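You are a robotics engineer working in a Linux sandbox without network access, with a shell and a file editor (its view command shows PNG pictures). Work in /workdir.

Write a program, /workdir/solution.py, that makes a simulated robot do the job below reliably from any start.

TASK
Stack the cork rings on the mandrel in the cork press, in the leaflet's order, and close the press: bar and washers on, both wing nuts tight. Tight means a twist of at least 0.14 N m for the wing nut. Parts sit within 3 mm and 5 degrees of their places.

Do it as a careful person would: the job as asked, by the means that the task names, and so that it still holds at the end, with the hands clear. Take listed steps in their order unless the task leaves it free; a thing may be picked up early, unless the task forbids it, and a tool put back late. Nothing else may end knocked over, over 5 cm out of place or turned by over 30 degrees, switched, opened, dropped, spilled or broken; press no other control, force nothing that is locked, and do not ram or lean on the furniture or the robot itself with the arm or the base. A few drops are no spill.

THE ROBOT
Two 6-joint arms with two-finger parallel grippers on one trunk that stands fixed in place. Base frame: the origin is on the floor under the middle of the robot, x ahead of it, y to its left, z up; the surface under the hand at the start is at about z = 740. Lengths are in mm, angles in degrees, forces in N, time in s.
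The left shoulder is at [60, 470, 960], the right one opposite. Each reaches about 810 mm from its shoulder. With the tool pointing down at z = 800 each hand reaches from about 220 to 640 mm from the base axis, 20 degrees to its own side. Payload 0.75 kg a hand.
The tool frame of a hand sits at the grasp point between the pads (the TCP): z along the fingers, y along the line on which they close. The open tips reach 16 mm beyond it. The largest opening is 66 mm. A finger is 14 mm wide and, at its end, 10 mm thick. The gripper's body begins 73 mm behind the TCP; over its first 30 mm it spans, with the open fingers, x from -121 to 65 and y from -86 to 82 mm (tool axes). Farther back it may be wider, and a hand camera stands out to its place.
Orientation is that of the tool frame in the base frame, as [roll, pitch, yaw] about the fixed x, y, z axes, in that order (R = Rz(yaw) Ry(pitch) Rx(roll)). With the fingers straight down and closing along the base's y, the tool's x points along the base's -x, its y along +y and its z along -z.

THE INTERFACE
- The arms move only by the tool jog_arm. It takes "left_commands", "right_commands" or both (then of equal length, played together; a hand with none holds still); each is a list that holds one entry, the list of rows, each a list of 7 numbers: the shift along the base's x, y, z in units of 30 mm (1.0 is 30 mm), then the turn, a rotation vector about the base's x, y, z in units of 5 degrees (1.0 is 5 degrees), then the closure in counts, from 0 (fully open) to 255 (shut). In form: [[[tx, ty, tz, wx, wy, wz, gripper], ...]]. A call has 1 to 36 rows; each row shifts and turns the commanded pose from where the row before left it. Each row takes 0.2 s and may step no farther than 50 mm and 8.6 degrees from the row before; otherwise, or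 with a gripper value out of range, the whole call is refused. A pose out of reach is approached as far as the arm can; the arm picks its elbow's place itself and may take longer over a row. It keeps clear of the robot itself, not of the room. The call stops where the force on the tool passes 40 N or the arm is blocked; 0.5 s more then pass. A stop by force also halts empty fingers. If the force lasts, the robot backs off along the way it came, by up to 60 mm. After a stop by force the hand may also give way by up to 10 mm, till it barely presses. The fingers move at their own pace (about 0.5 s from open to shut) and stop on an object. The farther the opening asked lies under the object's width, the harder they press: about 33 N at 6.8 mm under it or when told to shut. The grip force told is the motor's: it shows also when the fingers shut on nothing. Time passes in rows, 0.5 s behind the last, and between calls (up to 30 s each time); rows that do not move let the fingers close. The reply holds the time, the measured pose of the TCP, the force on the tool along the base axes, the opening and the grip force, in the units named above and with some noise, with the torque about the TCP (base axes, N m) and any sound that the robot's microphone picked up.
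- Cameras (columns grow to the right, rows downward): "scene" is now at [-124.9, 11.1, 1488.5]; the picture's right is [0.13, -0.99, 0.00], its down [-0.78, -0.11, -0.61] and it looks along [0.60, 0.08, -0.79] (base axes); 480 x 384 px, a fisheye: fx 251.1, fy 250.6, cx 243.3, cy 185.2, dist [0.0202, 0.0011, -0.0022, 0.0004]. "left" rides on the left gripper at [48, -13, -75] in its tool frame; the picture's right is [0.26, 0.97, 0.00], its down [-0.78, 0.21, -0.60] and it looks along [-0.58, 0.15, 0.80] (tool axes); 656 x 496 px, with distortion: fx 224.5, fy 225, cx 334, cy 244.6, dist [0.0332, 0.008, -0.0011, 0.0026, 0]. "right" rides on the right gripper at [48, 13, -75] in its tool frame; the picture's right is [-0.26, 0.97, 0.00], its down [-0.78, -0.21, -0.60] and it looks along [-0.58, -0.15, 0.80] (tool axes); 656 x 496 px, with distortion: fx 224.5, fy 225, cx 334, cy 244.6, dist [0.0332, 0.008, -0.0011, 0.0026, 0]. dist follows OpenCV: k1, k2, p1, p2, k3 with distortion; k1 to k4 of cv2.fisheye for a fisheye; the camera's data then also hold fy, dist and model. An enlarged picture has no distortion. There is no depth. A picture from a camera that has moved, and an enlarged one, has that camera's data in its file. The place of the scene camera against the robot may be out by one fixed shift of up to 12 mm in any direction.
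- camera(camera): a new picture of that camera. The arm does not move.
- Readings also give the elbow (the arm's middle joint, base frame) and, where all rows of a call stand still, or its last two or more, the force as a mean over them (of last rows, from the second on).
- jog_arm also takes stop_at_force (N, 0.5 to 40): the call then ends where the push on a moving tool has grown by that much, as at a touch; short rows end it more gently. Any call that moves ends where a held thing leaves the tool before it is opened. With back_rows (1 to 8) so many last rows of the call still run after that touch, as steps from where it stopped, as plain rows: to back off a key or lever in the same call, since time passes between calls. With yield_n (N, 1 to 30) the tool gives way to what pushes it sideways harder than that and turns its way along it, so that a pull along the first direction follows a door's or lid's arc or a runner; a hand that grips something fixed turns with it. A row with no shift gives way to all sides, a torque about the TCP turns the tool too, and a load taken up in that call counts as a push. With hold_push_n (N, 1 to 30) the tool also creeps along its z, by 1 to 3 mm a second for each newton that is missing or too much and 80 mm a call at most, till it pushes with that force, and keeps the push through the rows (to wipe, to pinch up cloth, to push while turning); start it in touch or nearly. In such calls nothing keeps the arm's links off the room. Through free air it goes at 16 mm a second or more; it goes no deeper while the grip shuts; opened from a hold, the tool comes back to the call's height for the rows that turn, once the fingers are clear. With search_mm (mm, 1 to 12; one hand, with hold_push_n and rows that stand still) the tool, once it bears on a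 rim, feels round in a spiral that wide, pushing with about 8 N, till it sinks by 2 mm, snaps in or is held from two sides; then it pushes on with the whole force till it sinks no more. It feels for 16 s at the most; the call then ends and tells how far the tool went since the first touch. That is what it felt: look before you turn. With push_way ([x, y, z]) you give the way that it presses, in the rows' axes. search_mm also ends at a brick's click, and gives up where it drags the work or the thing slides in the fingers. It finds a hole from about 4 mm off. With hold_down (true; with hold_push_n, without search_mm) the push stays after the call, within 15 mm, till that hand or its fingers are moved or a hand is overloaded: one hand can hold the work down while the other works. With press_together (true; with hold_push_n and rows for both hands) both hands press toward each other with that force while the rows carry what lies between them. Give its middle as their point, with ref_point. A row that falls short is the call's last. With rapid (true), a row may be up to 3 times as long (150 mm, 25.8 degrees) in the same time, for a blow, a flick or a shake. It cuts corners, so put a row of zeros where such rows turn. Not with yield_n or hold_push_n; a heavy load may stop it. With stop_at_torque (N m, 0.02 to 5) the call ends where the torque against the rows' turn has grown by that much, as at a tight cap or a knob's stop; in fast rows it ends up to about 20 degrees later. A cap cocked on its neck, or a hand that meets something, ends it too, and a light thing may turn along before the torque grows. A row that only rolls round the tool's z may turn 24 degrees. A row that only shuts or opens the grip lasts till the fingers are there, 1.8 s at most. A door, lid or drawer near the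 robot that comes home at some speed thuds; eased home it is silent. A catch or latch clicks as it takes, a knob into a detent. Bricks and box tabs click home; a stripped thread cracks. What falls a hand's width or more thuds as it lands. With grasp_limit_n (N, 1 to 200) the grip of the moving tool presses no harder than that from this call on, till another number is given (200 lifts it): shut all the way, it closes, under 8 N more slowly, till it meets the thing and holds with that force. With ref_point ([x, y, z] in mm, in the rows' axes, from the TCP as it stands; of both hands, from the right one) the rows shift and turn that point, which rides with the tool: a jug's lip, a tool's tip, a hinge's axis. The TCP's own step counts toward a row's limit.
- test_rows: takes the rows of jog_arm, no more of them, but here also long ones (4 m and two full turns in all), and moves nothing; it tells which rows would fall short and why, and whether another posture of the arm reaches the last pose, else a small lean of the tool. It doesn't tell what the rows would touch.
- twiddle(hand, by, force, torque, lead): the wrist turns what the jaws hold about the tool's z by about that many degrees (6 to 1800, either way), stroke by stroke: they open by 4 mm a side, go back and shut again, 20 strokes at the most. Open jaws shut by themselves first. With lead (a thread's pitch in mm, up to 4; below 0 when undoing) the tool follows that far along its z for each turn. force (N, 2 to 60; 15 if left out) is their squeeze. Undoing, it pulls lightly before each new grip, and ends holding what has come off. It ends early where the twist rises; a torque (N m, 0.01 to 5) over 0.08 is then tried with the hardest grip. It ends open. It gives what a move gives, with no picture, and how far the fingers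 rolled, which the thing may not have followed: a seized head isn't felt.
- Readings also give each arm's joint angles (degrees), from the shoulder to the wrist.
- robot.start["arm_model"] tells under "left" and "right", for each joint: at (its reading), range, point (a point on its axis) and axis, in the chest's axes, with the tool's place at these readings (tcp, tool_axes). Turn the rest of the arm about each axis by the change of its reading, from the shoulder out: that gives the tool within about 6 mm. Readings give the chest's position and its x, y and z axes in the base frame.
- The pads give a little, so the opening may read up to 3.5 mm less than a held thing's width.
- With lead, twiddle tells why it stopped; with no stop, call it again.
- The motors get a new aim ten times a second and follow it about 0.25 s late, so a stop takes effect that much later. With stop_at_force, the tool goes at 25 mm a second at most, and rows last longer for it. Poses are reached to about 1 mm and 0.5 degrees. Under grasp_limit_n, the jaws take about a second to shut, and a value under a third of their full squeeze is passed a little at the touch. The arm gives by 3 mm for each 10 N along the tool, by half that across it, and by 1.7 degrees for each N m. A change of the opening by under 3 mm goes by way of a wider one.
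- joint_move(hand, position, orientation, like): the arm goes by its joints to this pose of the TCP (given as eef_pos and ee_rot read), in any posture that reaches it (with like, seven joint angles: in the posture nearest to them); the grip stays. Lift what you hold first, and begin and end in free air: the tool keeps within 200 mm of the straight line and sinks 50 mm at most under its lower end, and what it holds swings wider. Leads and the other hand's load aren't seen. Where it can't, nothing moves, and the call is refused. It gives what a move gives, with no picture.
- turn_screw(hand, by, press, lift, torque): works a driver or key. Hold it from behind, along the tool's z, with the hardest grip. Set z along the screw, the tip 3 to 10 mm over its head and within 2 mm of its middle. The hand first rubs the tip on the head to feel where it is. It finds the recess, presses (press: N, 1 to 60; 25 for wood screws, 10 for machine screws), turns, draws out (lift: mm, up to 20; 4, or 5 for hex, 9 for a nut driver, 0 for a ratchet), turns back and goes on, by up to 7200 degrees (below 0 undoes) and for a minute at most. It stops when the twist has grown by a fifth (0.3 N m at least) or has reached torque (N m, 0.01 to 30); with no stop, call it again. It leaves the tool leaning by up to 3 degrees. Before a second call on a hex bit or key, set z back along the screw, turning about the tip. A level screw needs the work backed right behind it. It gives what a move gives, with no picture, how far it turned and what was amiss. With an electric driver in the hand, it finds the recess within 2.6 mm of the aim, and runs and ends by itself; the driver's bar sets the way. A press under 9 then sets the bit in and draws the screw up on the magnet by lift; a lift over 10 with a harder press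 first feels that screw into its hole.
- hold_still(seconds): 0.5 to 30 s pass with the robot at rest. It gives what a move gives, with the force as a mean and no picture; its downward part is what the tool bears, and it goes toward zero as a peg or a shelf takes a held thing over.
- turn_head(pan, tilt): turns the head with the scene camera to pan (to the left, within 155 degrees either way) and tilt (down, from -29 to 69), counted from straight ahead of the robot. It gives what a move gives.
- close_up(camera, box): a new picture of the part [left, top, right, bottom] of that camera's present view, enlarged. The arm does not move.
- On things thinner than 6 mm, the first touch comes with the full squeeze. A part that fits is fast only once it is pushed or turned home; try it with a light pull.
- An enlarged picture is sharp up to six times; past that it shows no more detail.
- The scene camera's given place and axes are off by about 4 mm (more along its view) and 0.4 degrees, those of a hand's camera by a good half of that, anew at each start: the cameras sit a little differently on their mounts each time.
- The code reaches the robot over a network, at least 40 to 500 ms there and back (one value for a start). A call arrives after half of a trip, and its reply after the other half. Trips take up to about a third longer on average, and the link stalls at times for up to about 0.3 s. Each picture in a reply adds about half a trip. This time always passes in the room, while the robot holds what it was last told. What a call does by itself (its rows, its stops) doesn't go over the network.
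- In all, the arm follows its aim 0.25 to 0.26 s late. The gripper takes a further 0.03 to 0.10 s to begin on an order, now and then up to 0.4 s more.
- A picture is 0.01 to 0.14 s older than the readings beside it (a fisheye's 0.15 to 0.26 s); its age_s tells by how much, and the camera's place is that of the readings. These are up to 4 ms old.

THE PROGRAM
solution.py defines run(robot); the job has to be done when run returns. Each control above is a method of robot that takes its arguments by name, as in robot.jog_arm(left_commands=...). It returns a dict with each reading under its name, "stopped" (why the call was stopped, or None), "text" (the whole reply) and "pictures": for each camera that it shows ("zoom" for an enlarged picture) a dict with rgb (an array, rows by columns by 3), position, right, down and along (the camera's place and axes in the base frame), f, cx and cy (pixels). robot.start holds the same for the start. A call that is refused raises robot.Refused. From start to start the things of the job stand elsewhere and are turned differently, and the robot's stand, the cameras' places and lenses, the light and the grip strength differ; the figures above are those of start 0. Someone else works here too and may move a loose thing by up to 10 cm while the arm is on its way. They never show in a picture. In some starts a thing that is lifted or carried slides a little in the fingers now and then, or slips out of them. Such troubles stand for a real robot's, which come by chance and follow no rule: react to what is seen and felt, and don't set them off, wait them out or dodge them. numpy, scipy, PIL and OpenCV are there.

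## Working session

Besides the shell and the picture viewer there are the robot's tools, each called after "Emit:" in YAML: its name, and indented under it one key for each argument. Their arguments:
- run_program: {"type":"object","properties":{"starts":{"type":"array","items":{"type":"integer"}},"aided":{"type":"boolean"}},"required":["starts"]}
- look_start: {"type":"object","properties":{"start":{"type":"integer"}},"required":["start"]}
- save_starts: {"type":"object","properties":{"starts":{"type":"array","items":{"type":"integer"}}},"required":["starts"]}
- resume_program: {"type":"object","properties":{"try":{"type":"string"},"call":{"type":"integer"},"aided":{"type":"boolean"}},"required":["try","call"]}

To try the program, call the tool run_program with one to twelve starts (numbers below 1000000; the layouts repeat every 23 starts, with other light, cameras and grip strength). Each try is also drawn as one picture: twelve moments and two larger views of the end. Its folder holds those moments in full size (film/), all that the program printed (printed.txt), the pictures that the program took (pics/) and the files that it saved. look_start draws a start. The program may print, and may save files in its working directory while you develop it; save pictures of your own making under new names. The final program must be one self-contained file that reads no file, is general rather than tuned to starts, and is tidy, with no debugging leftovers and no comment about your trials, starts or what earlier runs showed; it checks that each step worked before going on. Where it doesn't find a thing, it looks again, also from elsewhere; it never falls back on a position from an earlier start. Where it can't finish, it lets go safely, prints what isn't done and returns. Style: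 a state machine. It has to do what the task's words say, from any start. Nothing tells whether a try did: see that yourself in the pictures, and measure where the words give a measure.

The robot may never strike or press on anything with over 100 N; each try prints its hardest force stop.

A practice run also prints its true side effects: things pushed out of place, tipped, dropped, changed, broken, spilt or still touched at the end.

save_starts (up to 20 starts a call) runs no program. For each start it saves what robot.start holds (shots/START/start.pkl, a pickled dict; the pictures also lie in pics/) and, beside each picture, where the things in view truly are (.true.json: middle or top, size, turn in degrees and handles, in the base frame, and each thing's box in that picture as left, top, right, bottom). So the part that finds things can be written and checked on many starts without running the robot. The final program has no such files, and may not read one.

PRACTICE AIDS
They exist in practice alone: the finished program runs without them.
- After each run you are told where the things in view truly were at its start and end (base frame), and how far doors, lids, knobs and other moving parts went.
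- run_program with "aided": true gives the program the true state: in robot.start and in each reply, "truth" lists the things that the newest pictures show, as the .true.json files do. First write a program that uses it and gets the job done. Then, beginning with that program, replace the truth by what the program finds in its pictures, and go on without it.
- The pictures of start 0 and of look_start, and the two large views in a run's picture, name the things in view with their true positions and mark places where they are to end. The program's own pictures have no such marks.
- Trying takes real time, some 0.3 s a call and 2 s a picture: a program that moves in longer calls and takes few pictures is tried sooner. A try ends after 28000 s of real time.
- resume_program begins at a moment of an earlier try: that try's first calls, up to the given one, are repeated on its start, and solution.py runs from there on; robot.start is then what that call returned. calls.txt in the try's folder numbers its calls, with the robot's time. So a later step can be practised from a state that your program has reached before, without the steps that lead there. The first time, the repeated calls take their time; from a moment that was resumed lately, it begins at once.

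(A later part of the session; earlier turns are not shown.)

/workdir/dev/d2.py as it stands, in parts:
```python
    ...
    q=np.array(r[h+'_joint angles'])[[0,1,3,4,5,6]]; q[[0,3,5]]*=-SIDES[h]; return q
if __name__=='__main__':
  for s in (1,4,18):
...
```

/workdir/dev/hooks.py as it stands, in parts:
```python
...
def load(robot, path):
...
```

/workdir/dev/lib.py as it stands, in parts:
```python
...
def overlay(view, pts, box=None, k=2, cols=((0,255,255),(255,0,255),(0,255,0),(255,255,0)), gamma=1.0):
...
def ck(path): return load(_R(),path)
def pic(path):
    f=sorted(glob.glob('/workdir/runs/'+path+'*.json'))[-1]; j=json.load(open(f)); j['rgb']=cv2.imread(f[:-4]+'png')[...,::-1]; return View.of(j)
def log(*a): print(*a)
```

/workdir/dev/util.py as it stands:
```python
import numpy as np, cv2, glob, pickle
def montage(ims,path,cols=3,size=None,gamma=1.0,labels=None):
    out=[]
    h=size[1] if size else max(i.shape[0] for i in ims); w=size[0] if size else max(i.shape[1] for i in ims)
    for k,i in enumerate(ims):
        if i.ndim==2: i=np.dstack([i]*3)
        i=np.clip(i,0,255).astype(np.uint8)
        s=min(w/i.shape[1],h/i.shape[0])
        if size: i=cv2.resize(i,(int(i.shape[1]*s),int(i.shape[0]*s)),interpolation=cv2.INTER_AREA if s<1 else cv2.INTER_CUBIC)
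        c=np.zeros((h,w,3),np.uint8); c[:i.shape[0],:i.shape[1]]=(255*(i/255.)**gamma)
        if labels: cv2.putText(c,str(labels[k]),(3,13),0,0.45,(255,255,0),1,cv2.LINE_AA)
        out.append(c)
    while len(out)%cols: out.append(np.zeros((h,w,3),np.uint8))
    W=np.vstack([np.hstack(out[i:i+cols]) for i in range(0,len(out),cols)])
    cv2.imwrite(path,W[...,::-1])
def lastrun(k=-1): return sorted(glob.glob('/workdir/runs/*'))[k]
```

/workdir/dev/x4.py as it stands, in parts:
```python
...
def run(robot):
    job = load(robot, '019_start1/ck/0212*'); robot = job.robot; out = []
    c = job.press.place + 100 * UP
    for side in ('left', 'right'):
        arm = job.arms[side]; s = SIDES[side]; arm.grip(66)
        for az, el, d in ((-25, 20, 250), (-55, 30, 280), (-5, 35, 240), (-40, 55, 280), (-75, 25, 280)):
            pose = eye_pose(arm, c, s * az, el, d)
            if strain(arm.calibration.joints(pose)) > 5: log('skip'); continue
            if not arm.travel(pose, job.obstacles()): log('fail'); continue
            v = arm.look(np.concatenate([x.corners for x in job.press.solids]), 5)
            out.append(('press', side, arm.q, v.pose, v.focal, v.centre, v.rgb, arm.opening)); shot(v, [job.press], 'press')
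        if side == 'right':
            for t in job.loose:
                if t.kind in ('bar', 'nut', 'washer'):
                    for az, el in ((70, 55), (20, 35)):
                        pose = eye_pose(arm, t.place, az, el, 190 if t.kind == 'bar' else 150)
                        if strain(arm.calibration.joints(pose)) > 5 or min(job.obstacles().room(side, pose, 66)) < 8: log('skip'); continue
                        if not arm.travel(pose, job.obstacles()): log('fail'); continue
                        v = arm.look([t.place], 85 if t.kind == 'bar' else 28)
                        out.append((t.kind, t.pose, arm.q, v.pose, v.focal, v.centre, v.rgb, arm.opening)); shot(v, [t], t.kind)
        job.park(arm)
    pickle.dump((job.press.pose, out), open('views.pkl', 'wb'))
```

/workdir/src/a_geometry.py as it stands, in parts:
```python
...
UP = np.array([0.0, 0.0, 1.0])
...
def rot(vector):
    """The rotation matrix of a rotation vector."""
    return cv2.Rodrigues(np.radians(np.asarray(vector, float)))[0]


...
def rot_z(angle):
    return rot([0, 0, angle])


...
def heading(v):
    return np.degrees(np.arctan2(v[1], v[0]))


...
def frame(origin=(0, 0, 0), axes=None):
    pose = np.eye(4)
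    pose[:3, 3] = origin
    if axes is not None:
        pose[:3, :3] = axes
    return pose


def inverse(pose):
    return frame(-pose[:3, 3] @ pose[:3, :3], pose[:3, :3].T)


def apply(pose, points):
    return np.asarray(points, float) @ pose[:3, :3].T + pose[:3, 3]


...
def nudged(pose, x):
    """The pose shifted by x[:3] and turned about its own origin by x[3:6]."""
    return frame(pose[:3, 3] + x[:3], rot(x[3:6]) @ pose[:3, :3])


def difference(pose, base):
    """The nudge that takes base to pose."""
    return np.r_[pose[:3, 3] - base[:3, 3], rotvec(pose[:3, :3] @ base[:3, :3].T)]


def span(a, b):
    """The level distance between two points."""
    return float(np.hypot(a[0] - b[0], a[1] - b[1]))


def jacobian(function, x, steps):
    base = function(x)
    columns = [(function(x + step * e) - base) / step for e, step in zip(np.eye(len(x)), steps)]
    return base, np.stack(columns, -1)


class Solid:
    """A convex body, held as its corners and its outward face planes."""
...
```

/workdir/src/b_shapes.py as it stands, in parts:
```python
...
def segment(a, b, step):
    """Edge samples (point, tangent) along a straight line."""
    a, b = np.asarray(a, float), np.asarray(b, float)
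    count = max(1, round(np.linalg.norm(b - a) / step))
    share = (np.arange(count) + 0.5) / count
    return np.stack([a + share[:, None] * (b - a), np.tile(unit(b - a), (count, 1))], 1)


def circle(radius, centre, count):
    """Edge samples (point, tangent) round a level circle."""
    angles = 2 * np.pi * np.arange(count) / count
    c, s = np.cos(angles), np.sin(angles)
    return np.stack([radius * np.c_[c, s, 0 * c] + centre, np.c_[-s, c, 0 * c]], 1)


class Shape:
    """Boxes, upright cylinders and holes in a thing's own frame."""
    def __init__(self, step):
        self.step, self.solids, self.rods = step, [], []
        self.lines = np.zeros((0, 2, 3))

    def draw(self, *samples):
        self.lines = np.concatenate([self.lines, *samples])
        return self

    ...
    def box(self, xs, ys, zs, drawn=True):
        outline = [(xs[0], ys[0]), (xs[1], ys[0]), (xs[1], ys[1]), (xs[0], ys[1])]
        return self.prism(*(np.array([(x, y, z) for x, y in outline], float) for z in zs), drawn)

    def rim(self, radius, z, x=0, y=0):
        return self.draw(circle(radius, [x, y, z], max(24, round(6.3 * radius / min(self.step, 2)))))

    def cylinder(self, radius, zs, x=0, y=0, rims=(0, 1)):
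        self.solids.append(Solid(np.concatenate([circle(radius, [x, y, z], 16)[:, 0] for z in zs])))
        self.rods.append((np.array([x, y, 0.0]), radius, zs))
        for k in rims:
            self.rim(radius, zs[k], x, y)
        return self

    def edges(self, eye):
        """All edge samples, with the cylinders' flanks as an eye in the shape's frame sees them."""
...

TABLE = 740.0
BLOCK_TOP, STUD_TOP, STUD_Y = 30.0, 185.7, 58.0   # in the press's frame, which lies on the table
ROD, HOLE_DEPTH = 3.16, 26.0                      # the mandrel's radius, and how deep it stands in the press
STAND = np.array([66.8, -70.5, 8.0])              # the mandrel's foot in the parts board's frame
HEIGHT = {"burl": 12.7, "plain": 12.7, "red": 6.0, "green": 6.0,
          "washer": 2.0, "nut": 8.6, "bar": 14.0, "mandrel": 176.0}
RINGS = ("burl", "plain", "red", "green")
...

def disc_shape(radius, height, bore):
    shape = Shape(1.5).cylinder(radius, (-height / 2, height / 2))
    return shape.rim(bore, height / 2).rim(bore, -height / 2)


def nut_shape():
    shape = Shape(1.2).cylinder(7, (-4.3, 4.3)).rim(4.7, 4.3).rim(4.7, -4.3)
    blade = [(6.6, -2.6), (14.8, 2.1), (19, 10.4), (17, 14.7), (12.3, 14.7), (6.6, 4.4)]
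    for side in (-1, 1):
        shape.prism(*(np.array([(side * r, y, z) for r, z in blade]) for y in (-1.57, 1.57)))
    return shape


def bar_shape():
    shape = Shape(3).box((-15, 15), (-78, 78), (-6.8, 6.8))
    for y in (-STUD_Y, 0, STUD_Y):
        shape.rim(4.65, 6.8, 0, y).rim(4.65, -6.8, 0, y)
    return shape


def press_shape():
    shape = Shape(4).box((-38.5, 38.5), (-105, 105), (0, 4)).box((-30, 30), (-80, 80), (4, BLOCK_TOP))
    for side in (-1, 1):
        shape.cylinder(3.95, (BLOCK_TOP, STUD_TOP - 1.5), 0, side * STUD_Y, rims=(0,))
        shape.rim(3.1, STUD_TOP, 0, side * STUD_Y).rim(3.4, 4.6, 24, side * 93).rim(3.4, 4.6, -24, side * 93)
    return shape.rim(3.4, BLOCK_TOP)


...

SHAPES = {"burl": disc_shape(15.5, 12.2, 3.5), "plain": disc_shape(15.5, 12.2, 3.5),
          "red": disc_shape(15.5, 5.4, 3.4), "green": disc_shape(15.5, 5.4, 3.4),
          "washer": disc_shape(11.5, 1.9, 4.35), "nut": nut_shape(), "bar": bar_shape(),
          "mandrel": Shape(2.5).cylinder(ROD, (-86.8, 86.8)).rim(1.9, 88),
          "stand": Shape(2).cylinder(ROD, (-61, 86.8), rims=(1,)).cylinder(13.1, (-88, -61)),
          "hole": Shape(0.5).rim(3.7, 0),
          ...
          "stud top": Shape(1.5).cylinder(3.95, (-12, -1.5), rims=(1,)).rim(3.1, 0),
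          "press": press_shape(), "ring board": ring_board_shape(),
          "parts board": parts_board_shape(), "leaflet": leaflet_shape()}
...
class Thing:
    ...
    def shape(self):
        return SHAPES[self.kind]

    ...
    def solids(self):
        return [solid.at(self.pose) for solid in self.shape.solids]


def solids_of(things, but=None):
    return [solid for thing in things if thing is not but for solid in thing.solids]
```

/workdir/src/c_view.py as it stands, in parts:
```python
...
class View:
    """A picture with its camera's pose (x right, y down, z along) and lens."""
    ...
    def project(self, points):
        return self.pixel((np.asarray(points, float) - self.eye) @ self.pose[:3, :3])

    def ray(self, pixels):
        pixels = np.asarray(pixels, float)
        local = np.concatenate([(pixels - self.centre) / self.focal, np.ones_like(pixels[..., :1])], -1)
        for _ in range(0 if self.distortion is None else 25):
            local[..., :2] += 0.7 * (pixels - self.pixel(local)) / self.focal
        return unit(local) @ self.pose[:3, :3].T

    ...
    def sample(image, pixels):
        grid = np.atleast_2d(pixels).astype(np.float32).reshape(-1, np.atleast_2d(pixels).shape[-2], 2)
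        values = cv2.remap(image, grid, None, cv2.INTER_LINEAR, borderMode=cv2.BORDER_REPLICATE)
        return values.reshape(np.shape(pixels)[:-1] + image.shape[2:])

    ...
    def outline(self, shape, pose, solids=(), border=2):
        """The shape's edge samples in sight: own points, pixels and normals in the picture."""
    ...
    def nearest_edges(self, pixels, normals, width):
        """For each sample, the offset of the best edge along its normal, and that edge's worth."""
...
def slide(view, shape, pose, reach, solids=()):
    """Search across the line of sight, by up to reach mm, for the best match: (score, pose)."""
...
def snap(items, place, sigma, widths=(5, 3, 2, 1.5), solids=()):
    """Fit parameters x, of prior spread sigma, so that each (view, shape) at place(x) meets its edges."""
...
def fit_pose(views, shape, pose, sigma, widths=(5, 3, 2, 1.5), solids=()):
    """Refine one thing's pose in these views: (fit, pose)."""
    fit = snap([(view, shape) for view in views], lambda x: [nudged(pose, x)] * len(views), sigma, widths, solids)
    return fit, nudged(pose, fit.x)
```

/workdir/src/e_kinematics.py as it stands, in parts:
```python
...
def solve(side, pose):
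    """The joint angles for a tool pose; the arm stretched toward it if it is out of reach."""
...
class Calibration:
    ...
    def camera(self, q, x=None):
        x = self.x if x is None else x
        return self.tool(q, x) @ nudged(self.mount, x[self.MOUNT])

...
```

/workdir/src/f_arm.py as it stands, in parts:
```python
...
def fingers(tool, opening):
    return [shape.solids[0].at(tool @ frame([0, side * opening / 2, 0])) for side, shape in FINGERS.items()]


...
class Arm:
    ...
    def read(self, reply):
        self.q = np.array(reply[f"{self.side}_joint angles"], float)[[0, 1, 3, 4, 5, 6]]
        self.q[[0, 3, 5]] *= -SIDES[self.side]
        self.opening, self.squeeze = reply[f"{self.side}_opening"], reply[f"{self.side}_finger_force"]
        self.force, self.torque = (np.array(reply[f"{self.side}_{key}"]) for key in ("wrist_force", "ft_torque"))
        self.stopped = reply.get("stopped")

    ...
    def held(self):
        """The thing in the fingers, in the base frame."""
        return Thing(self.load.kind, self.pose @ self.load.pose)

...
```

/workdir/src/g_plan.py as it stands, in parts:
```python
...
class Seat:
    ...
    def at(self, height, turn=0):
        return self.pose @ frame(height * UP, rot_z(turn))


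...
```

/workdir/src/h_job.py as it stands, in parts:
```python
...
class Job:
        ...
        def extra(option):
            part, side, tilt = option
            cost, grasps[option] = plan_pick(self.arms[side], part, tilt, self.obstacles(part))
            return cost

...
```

View /workdir/pics/a.jpg

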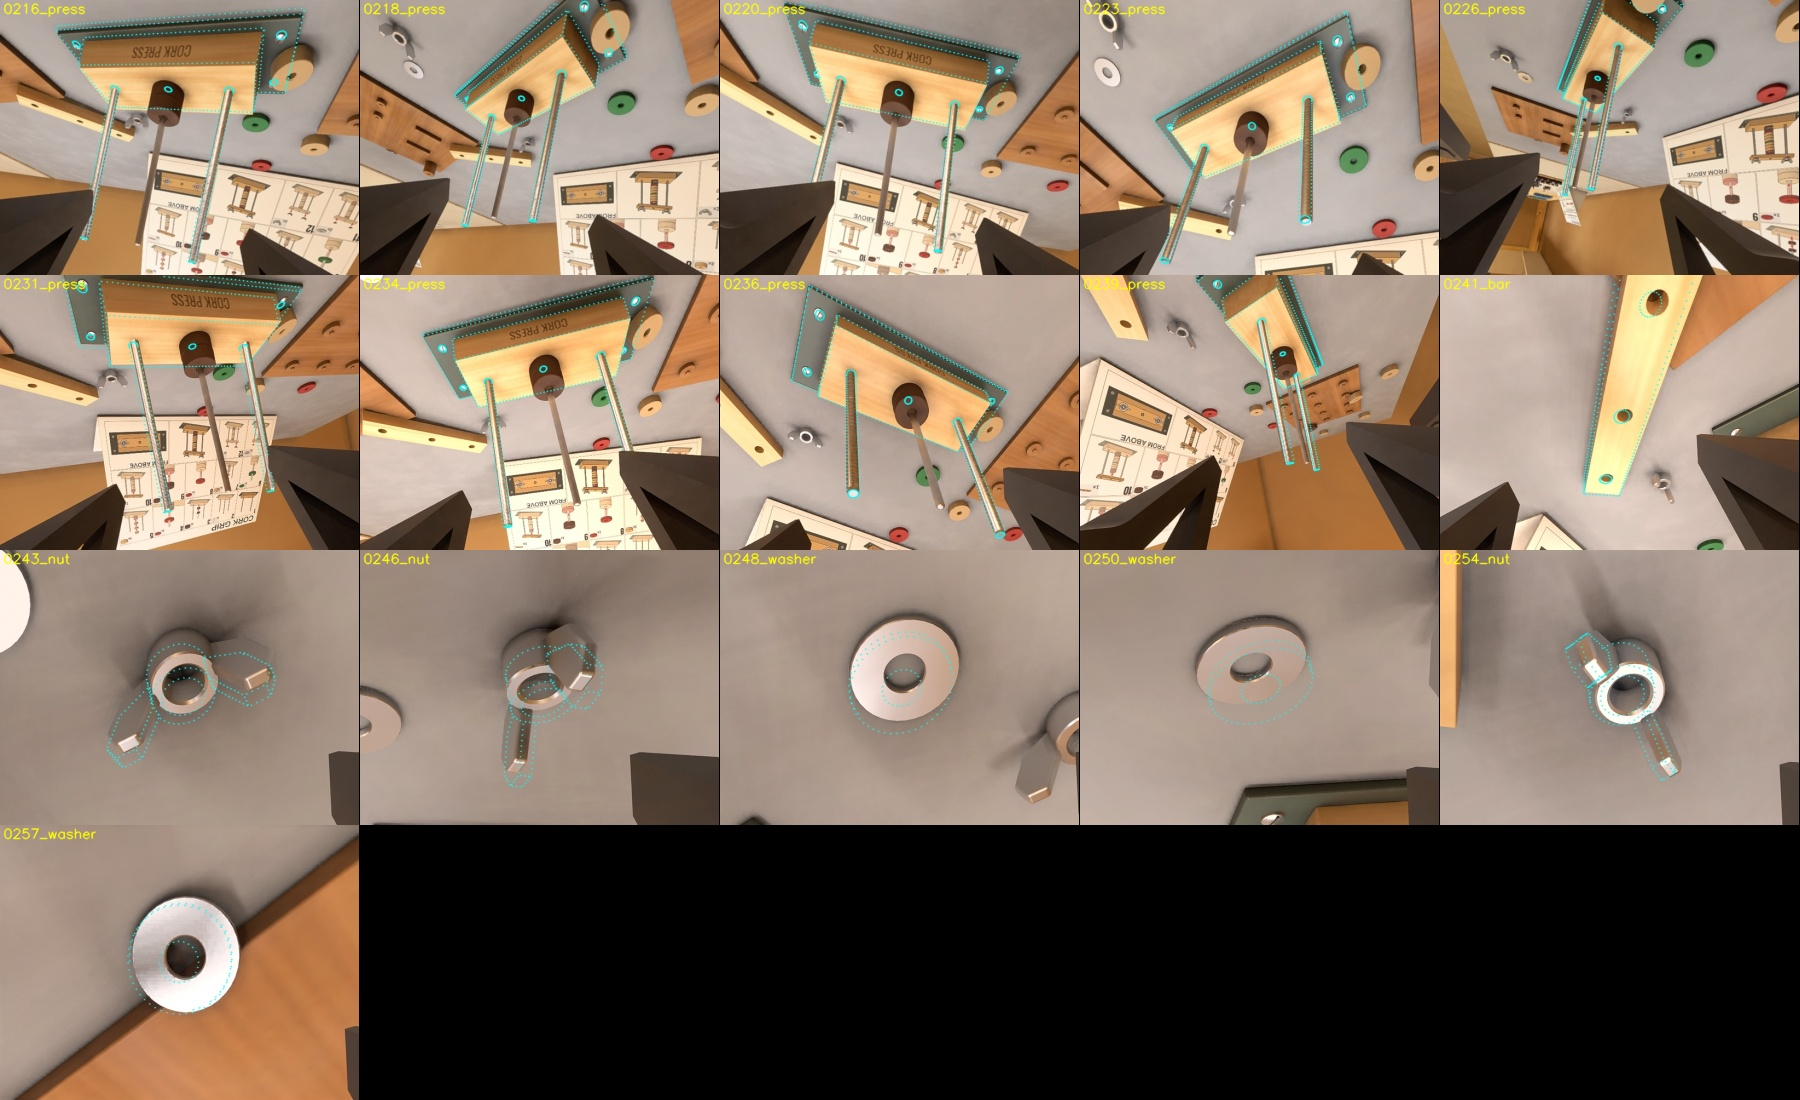

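```bash
cd /workdir
export OMP_NUM_THREADS=1 OPENBLAS_NUM_THREADS=1; cat > dev/h2.py <<'E'
from lib import *
from scipy.spatial import KDTree
P,V=pickle.load(open('/workdir/runs/020_start1/views.pkl','rb'))
def mkview(r):
    v=View(r[6],r[3],r[4],r[5]); return v
def bundle(make,D,fixed,views,poses,extra=lambda k:(),widths=(6,4,3,2,1.5,1.5),sig=(5,5,5,2,2,2)):
    keys=[k for k in D if k not in fixed]; n=len(keys)
    for w in widths:
        sh=make(**D); alt=[make(**{**D,k:D[k]+.001}) for k in keys]; J=[];R=[];W=[]
        for i,(v,pose) in enumerate(zip(views,poses)):
            eye=apply(inverse(pose),v.eye); E=sh.edges(eye)[:,0]; own,px,nm=v.outline(sh,pose,extra(i)); idx=KDTree(E).query(own)[1]
            off,wo=v.nearest_edges(px,nm,w); j=np.zeros((len(px),n+6*len(views)))
            for a,s in enumerate(alt):
                E2=s.edges(eye)[:,0]
                if len(E2)==len(E): j[:,a]=((v.project(apply(pose,E2[idx]))-px)*nm).sum(1)/.001
            j[:,n+6*i:n+6*i+6]=jacobian(lambda x:((v.project(apply(nudged(pose,x),own))-px)*nm).sum(1),np.zeros(6),np.full(6,.001))[1]
            J.append(j);R.append(off);W.append(wo)
        J,R,W=map(np.concatenate,(J,R,W)); x=np.zeros(J.shape[1]); pr=np.diag(np.r_[[1.5]*n,list(sig)*len(views)]**-2.)
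        for s in (.7,.5,.4,.3,.3):
            wt=W/(1+((R-J@x)/(w*s))**2)**2*4; H=J.T@(J*wt[:,None])+pr; x=np.linalg.solve(H,J.T@(wt*R))
        for a,k in enumerate(keys): D[k]+=x[a]
        poses=[nudged(p,x[n+6*i:n+6*i+6]) for i,p in enumerate(poses)]
    sd=np.sqrt(np.diag(np.linalg.inv(H))); print(' '.join(f'{k}={D[k]:.2f}({sd[a]:.2f})' for a,k in enumerate(keys)),'med',np.median(np.abs(R-J@x)))
    return poses
if __name__=='__main__':
    def press(pl,pw,ph,p0,bl,bw,bh,sy,sr,sh,sc,tr,scx,scy,scr,scz):
        s=Shape(3).box((-pl,pl),(-pw,pw),(p0,ph)).box((-bl,bl),(-bw,bw),(ph,bh))
        for side in (-1,1):
            s.cylinder(sr,(bh,sh-sc),0,side*sy); s.rim(tr,sh,0,side*sy).rim(scr,scz,scx,side*scy).rim(scr,scz,-scx,side*scy)
        return s
    D=dict(pl=38.2,pw=105,ph=4,p0=0,bl=30,bw=80,bh=30,sy=58,sr=3.95,sh=185.7,sc=1,tr=3.1,scx=24,scy=93,scr=3.4,scz=4.6)
    R=[r for r in V if r[0]=='press']; views=[mkview(r) for r in R]
    for v,r in zip(views,R): v.blinds=fingers(v.pose@inverse(ck('019_start1/ck/0212*').arms[r[1]].calibration.mount),66)
    poses=[slide(v,SHAPES['press'],P,8)[1] for v in views]
    stack=Shape(2).cylinder(15.5,(30,55.4)).cylinder(3.2,(50,180)).solids
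    poses=bundle(press,D,('sy','bh'),views,poses,lambda k:[s.at(P) for s in stack])
    for p,r in zip(poses,R): print(r[1],difference(p,P))
    # rod top by triangulation
    A=np.zeros((3,3));b=np.zeros(3)
    for v,p in zip(views,poses):
        v.pose=inverse(p)@v.pose; v.blinds=[]
    f,t=fit_pose(views[:3]+views[5:8],SHAPES['rod top'],frame([-4,4,180],rot([-1.5,-1.5,0])),[4,4,3,1,1,0],(12,8,5,3,2,1.5)); print(f.score,t[:3,3])
    montage([overlay(v,[v.outline(press(**D),np.eye(4))[1],v.outline(SHAPES['rod top'],t)[1]],None,1.4) for v in (views[0],views[3],views[6],views[7])],'/workdir/pics/a.jpg',2,(918,694))
E
cd dev; python3 h2.py
```

```text
pl=37.97(0.02) pw=105.04(0.03) ph=3.83(0.03) p0=0.86(0.04) bl=29.96(0.01) bw=79.98(0.02) sr=3.84(0.01) sh=186.14(0.05) sc=1.86(0.03) tr=2.94(0.03) scx=24.08(0.02) scy=93.06(0.03) scr=3.45(0.02) scz=4.69(0.04) med 0.17241546197769853
left [ 1.82 -0.4   1.28 -0.19 -0.36  0.1 ]
left [ 1.02 -0.91  1.18 -0.13 -0.2  -0.22]
left [ 1.04 -0.08  1.64 -0.1  -0.25  0.15]
left [ 1.42  0.62  1.62 -0.04 -0.15 -0.02]
left [ 1.09 -0.11  0.87 -0.06 -0.23 -0.34]
right [-2.31  1.25 -1.43 -0.03 -0.04  0.57]
right [ 0.54  0.45  0.2   0.04 -0.45  0.18]
right [-0.2  -1.13 -0.33 -0.19 -0.05 -0.14]
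right [ 1.64 -0.73  1.01  0.13  0.33 -0.4 ]
0.6519247695818411 [ -3.41   3.87 178.59]
```

View /workdir/pics/a.jpg

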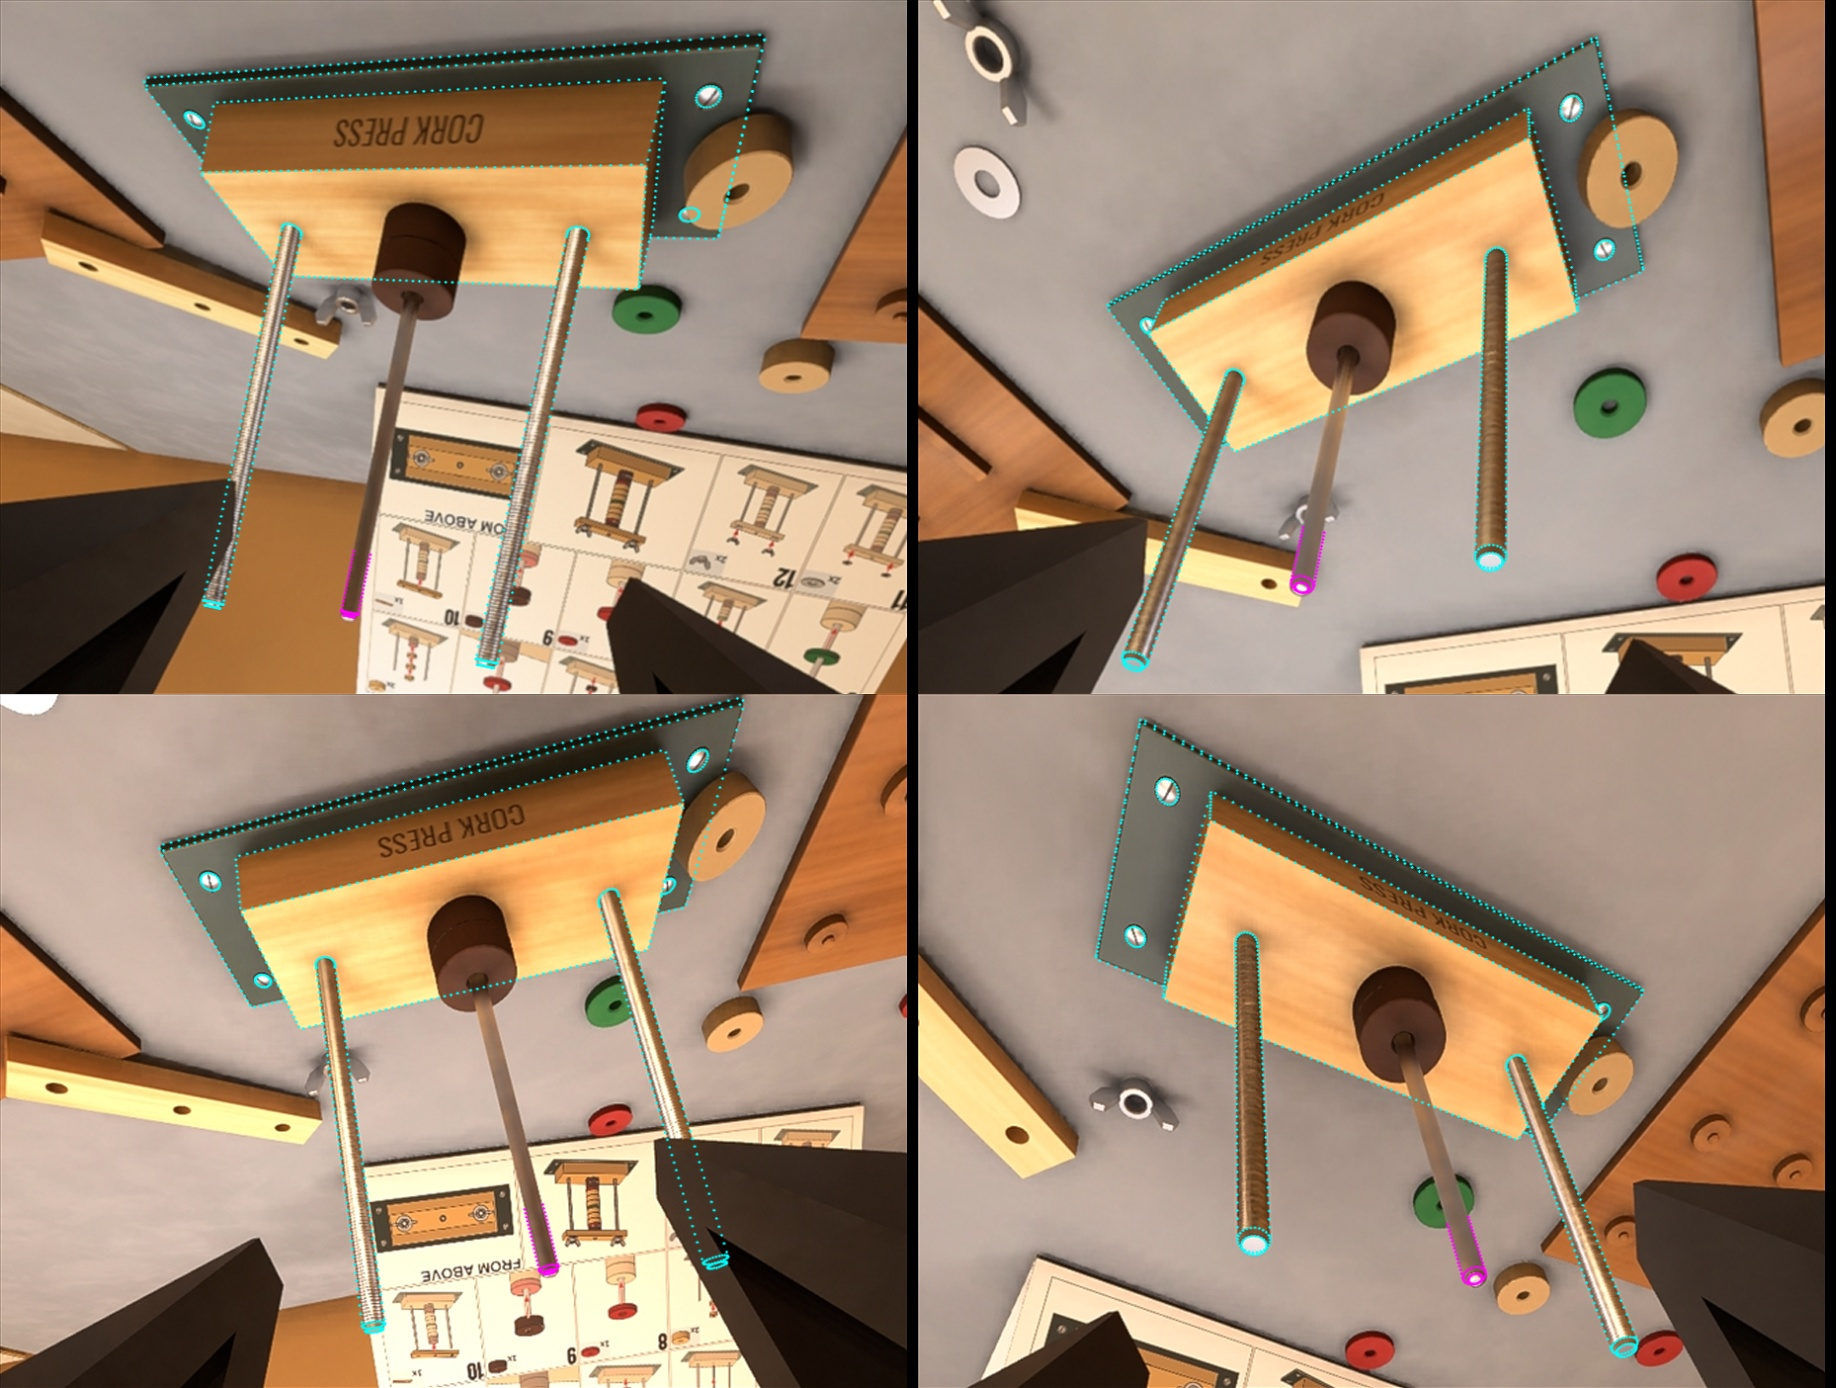

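```bash
cd /workdir; export OMP_NUM_THREADS=1 OPENBLAS_NUM_THREADS=1; ls runs/019_start1/pics | grep -v zoom | grep png | tr '\n' ' '; cat > dev/h3.py <<'E'
from lib import *
W=sorted(glob.glob('/workdir/runs/019_start1/pics/*_left.png')+glob.glob('/workdir/runs/019_start1/pics/*_right.png'))
for f in W:
    n=int(os.path.basename(f)[:3]); w=pic('019_start1/pics/%03d_'%n)
    try: z=pic('019_start1/pics/%03d_zoom'%(n+1))
    except: continue
    w.pose=z.pose=np.eye(4)
    g=np.stack(np.meshgrid(np.arange(656),np.arange(496)),-1).astype(float)
    a=View.sample(w.rgb,w.project(z.ray(g)*100)).astype('f').mean(2); k=z.focal[0]/w.focal[0]; b=cv2.GaussianBlur(z.rgb.astype('f').mean(2),(0,0),1.1*k)
    M=np.eye(2,3,dtype='f'); c,M=cv2.findTransformECC(np.log(b+20),np.log(a+20),M,cv2.MOTION_AFFINE,(3,60,1e-6),None,1)
    print(n,os.path.basename(f),'zoom %.1f'%k,'corr %.3f'%c,'shift wide px',(M@[328,248,1]-[328,248])/k,'scale',(np.diag(M)-1)*100,'at',w.project(z.ray([328,248])*100))
E
cd dev; python3 h3.py; cat ../runs/019_start1/pics/$(ls ../runs/019_start1/pics | grep left.json | head -1); echo; cat ../runs/019_start1/pics/103_zoom.json
```

```text
065_right.png 077_right.png 102_left.png 115_left.png 179_left.png 189_left.png 208_left.png 222_left.png 65 065_right.png zoom 4.5 corr 0.985 shift wide px [0.14 0.11] scale [-0.38 -0.55] at [321.48 129.83]
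77 077_right.png zoom 4.0 corr 0.749 shift wide px [0.06 0.27] scale [1.2  0.18] at [310.02  84.61]
102 102_left.png zoom 4.7 corr 0.988 shift wide px [-0.42  0.03] scale [-0.14 -1.35] at [332.89 180.82]
115 115_left.png zoom 3.9 corr 0.983 shift wide px [-0.24 -0.24] scale [ 0.01 -0.24] at [336.79 180.44]
179 179_left.png zoom 4.7 corr 0.986 shift wide px [-1.29 -0.02] scale [-0.12 -0.57] at [331.4  178.37]
189 189_left.png zoom 3.9 corr 0.986 shift wide px [-0.36 -0.22] scale [-0.01 -0.37] at [336.83 183.37]
208 208_left.png zoom 4.7 corr 0.979 shift wide px [0.27 0.07] scale [-0.02 -1.08] at [333.89 171.92]
222 222_left.png zoom 3.7 corr 0.978 shift wide px [-0.31 -0.2 ] scale [-0.   -0.38] at [339.72 181.4 ]
{"position": [520.6, 547.7, 815.3], "right": [0.673, 0.6992, -0.2412], "down": [0.2798, 0.0611, 0.9582], "along": [0.6847, -0.7123, -0.1545], "f": 224.5, "cx": 334.0, "cy": 244.6, "fy": 225.0, "dist": [0.0332, 0.008, -0.0011, 0.0026, 0], "model": "radial", "age_s": 0.067}
{"position": [520.4, 547.8, 815.5], "right": [0.6727, 0.6996, -0.2411], "down": [0.2797, 0.0611, 0.9582], "along": [0.6851, -0.712, -0.1546], "f": 1055.1, "cx": 333.4, "cy": 546.0, "age_s": 0.072}
```

```bash
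cd /workdir; export OMP_NUM_THREADS=1 OPENBLAS_NUM_THREADS=1; python3 - <<'E'
p='src/b_shapes.py'; s=open(p).read()
i=s.index('    def rim(self'); j=s.index('TABLE = 740')
s=s[:i]+'''    def round(self, radius, centre):
        return circle(radius, centre, max(24, round(6.3 * radius / min(self.step, 2))))

    def rim(self, radius, z, x=0, y=0):
        return self.draw(self.round(radius, [x, y, z]))

    def cylinder(self, radius, zs, x=0, y=0, bevels=(0, 0)):
        """An upright cylinder, its ends bevelled by so much; an end whose bevel is None isn't drawn."""
        foot, ends = np.array([x, y, 0.0]), []
        for z, bevel, side in zip(zs, bevels, (-1, 1)):
            ends.append(z - side * (bevel or 0))
            if bevel == 0:
                self.rim(radius, z, x, y)
            elif bevel:
                self.bevels.append((self.round(radius, foot + ends[-1] * UP), bevel, side))
        self.solids.append(Solid(np.concatenate([circle(radius, foot + z * UP, 16)[:, 0] for z in ends])))
        self.rods.append((foot, radius, ends))
        return self

    def edges(self, eye):
        """All edge samples, with the cylinders' flanks and bevels as an eye in the shape's frame sees them."""
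        edges = [self.lines]
        for foot, radius, zs in self.rods:
            distance = span(eye, foot)
            if distance > 1.2 * radius and zs[1] - zs[0] > 2 * self.step:
                for side in (-1, 1):
                    turn = heading(eye - foot) + side * np.degrees(np.arccos(radius / distance))
                    point = foot + rot_z(turn)[:, 0] * radius
                    edges.append(segment(point + zs[0] * UP, point + zs[1] * UP, self.step))
        for outer, bevel, side in self.bevels:
            outward, toward = outer[:, 1, [1, 0, 2]] * [1, -1, 0], eye - outer[:, 0]
            flank, end = (outward * toward).sum(1), side * toward[:, 2]
            inner = np.stack([outer[:, 0] + bevel * (side * UP - outward), outer[:, 1]], 1)
            edges += [outer[((flank > 0) != (flank + end > 0)) | (flank > 0) & (end > 0)],
                      inner[(flank + end > 0) != (end > 0)]]
        return np.concatenate(edges)


'''+s[j:]
s=s.replace("self.step, self.solids, self.rods = step, [], []","self.step, self.solids, self.rods, self.bevels = step, [], [], []")
s=s.replace("30.0, 185.7, 58.0","30.0, 186.0, 58.0").replace('"red": 6.0, "green": 6.0','"red": 6.35, "green": 6.35')
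s=s.replace('''def disc_shape(radius, height, bore):
    shape = Shape(1.5).cylinder(radius, (-height / 2, height / 2))
''','''def disc_shape(radius, height, bore, bevel):
    shape = Shape(1.5).cylinder(radius, (-height / 2, height / 2), bevels=(bevel, bevel))
''')
s=s.replace("box((-38.5, 38.5), (-105, 105), (0, 4))","box((-38, 38), (-105, 105), (0.5, 4))")
s=s.replace('''        shape.cylinder(3.95, (BLOCK_TOP, STUD_TOP - 1.5), 0, side * STUD_Y, rims=(0,))
        shape.rim(3.1, STUD_TOP, 0, side * STUD_Y).rim(3.4, 4.6, 24, side * 93).rim(3.4, 4.6, -24, side * 93)
    return shape.rim(3.4, BLOCK_TOP)''','''        shape.cylinder(3.9, (BLOCK_TOP, STUD_TOP), 0, side * STUD_Y, (0, 0.9))
        shape.rim(3.45, 4.7, 24, side * 93).rim(3.45, 4.7, -24, side * 93)
    return shape.rim(3.8, BLOCK_TOP)''')
i=s.index('SHAPES = {'); j=s.index('          "press": press_shape()')
s=s[:i]+'''SHAPES = {**{kind: disc_shape(15.55, HEIGHT[kind], 4.35, 0.5) for kind in RINGS},
          "washer": disc_shape(11.5, 1.9, 4.35, 0), "nut": nut_shape(), "bar": bar_shape(),
          "mandrel": Shape(2.5).cylinder(ROD, (-88, 88), bevels=(1.2, 1.2)),
          "stand": Shape(2).cylinder(ROD, (-61, 88), bevels=(None, 1.2)).cylinder(13.05, (-88, -61)),
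          "hole": Shape(0.5).rim(3.8, 0),
          "rod top": Shape(1.5).cylinder(ROD, (-25, 0), bevels=(None, 1.2)),
'''+s[j:]
open(p,'w').write(s)
E
cat dev/c1.py | head -40; (cd dev; time python3 c1.py > /tmp/c1.txt 2>&1; tail -30 /tmp/c1.txt | cut -c1-200)
```

```text
from lib import *
from multiprocessing import Pool
cv2.setNumThreads(1)
WANT=['mandrel','bar']+['burl']*3+['plain']*6+['red']*2+['green']+['washer']*2+['nut']*2
def load(s):
    g=glob.glob(f'/workdir/runs/*_start{s}/survey.pkl')
    if g:
        d=pickle.load(open(sorted(g)[-1],'rb')); return make_plan([View.of(p) for p in d['tiles']]),d['truth']
    d=pickle.load(open(f'/workdir/runs/005_start{s}/out.pkl','rb'))
    return make_plan([View.of(r['pictures']['zoom']) for r in d[2:11]]), d[1]['truth']
def name(k): return {'red':'trim','green':'trim'}.get(k,k)
def one(s):
    t=time.process_time(); plan,truth=load(s); z0=plan.eye[2]; S=Survey(plan); F=S.fixtures(); t1=time.process_time()-t; P=S.parts(F,WANT); t=time.process_time()-t
    E=[]
    for th in P:
        c=[x for x in truth if name(th.kind) in x['name'] and span(x['centre'],th.place)<30]
        if c: x=min(c,key=lambda x:span(x['centre'],th.place)); E.append((th,np.r_[th.place+(5.2*th.pose[:3,2] if th.kind=='nut' else 0)-x['centre'],th.tilt-x['tilt']]))
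        else: E.append((th,None))
    G=[(th,e) for th,e in E if e is not None]; m=np.median([e for _,e in G],0); w=np.median([-(e-m)[0]/(th.place[1]-50) for th,e in G if abs(th.place[1]-50)>150])
    for th,e in G: e[0]+=w*(th.place[1]-50); e[1]-=w*(th.place[0]-480)
    m=np.median([e for _,e in G],0)
    txt=f'{s}: {t1:.0f}/{t:.0f}s dz{plan.eye[2]-z0:.1f} fix {np.round([f.score for f in F],2)} off {m[:3].round(1)} n={len(P)} '+' '.join(f'{k[0]}{min([p.score for p in P if p.kind==k],default=0):.2f}' for k in HEIGHT)
    for th,e in E:
        if e is None:
            if th.kind!='nut' or th.score<.5: txt+=f' | ?{th.kind} {th.place.round()} {th.score:.2f}'
        elif np.abs(e[:3]-m[:3]).max()>3.5 or abs(e[3])>6: txt+=f' | {th.kind} {(e-m).round()} {th.score:.2f}'
    miss=list(WANT); [miss.remove(p.kind) for p in P]
    if miss: txt+=f' MISSING {miss} '+str([(x['centre'],x['tilt']) for x in truth if not any(span(x['centre'],p.place)<20 for p in P)])
    im=overlay(plan,[np.concatenate([plan.outline(f.shape,f.pose)[1] for f in F[:3]]),np.concatenate([plan.outline(p.shape,p.pose)[1][::2] for p in P]),np.concatenate([plan.project(f.solids[0].corners) for f in F[3:]]+[np.zeros((1,2))])],(100,100,2500,1133),.7)
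    cv2.imwrite(f'../pics/plan{s}.jpg',im[...,::-1]); pickle.dump([(x.kind,x.pose) for x in F+P],open(f'/tmp/world{s}.pkl','wb'))
    return txt
if __name__=='__main__':
    L=[int(a) for a in sys.argv[1:]] or range(12)
    with Pool(2) as p:
        for t in p.imap(one,L): print(t)
0: 7/39s dz-10.7 fix [0.8  0.72 0.69 1.  ] off [-1.9  1.   0.2] n=18 b0.69 p0.47 r0.61 g0.75 w0.39 n0.63 b0.87 m0.73 | ?washer [524. 260. 760.] 0.39
1: 7/22s dz0.1 fix [0.77 0.68 0.82 1.  ] off [ 2.7 -4.7  0.3] n=18 b0.67 p0.66 r0.71 g0.68 w0.53 n0.74 b0.81 m0.79
2: 7/24s dz-10.3 fix [0.76 0.59 0.77 1.  ] off [1.2 4.3 0.3] n=18 b0.60 p0.63 r0.61 g0.61 w0.65 n0.72 b0.85 m0.78
3: 7/22s dz-4.2 fix [0.78 0.73 0.81 1.  ] off [-6.3  0.3  0.2] n=18 b0.78 p0.63 r0.62 g0.72 w0.79 n0.63 b0.77 m0.79 | bar [-3. -0.  2.  6.] 0.77
4: 7/18s dz-6.9 fix [0.72 0.69 0.77 1.  ] off [ 2.5 -4.4  0.3] n=18 b0.70 p0.63 r0.73 g0.71 w0.78 n0.72 b0.82 m0.77
5: 7/25s dz1.6 fix [0.74 0.72 0.73 1.  ] off [2.  1.2 0.4] n=18 b0.72 p0.68 r0.68 g0.73 w0.39 n0.60 b0.87 m0.77 | ?washer [469. 302. 758.] 0.39
6: 7/19s dz-2.2 fix [0.8  0.73 0.72 1.  ] off [9.8 1.  0. ] n=18 b0.72 p0.60 r0.62 g0.73 w0.42 n0.71 b0.81 m0.78 | ?washer [ 529. -532.  741.] 0.70 | ?washer [ 282. -404.  750.] 0.42
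7: 7/28s dz2.2 fix [0.81 0.73 0.84 1.  ] off [ 5.  -5.2 -0. ] n=18 b0.67 p0.71 r0.60 g0.69 w0.73 n0.43 b0.83 m0.68 | ?nut [293. 151. 760.] 0.43
8: 7/33s dz-5.3 fix [0.81 0.63 0.71 1.  ] off [-1.8  1.   0.3] n=18 b0.64 p0.56 r0.69 g0.72 w0.45 n0.64 b0.63 m0.72 | ?washer [496. 287. 764.] 0.45
9: 7/21s dz0.2 fix [0.76 0.71 0.76 1.  ] off [6.8 5.9 0.3] n=18 b0.76 p0.66 r0.73 g0.73 w0.39 n0.77 b0.90 m0.80 | ?burl [648. 450. 746.] 0.76 | plain [-4. -1.  4. -0.] 0.66 | ?washer [489. 389. 759.] 
10: 7/17s dz-3.5 fix [0.77 0.73 0.75 1.  ] off [-1.8  0.   0.3] n=18 b0.75 p0.65 r0.76 g0.69 w0.72 n0.78 b0.86 m0.84 | ?washer [ 518. -434.  742.] 0.72
11: 6/34s dz-4.7 fix [0.76 0.56 0.68 1.  ] off [-2.5 -0.5  0.5] n=18 b0.65 p0.66 r0.61 g0.67 w0.63 n0.57 b0.80 m0.66 | ?washer [602. 182. 742.] 0.63
real	2m51.933s
user	5m5.551s
sys	0m2.079s
```

```bash
cd /workdir; export OMP_NUM_THREADS=1 OPENBLAS_NUM_THREADS=1; cat > dev/h4.py <<'E'
from lib import *
ims=[]
for n,c in ((115,'0089'),(189,'0155'),(222,'0185')):
    job=ck(f'019_start1/ck/{c}*'); arm=job.arms['left']; w=pic('019_start1/pics/%03d_'%n); z=pic('019_start1/pics/%03d_zoom'%(n+1))
    z.pose=w.pose=c0=arm.calibration.camera(arm.q); w.blinds=fingers(arm.pose,arm.opening)+arm.held.solids; P=job.press
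    o0=w.outline(P.shape,P.pose,solids_of(job.placed))[1]
    fit=snap([(w,P.shape)],lambda x:[c0@inverse(nudged(c0,x))@P.pose],[3,3,3,1,1,1],(4,3,2,1.5,1.5),solids_of(job.placed))
    print(fit.score,fit.x,np.sqrt(np.diag(np.linalg.inv(fit.information))))
    w.pose=nudged(c0,fit.x); ims.append(overlay(w,[o0,w.outline(P.shape,P.pose,solids_of(job.placed))[1]],(140,0,520,260),2.4))
    z.blinds=fingers(arm.pose,arm.opening)
    f,p=fit_pose([z],arm.load.shape,arm.held.pose,[2,2,2,5,5,0],(14,9,6,4,3,2)); print('  ring',f.score,difference(p,arm.held.pose),apply(inverse(arm.pose),p[:3,3]))
    ims.append(overlay(z,[z.outline(arm.load.shape,p)[1]],(100,180,556,492),2,gamma=.6))
montage(ims[:4],'/workdir/pics/a.jpg',2,(912,624))
E
cd dev; python3 h4.py
```

```text
0.8234955817732237 [ 0.07 -0.07 -0.5  -0.01  0.27 -0.05] [0.09 0.34 0.12 0.04 0.04 0.13]
  ring 0.6725397985881143 [ 0.92  0.07  0.3  -0.01  0.56 -0.  ] [ 2.45  0.07 15.17]
0.8350262842244146 [-0.42  0.06 -0.23  0.18  0.04 -0.28] [0.09 0.33 0.11 0.04 0.04 0.12]
  ring 0.6777418688680172 [ 1.46  0.04 -0.31  0.17  0.59 -0.  ] [ 1.57  0.16 16.19]
0.8357608379554566 [ 0.1  -0.16 -0.67  0.1   0.22  0.03] [0.09 0.37 0.13 0.05 0.05 0.14]
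  ring 0.7442777531589864 [ 1.02 -0.23 -0.21 -0.19  0.87 -0.  ] [ 4.79 -0.14 16.51]
```

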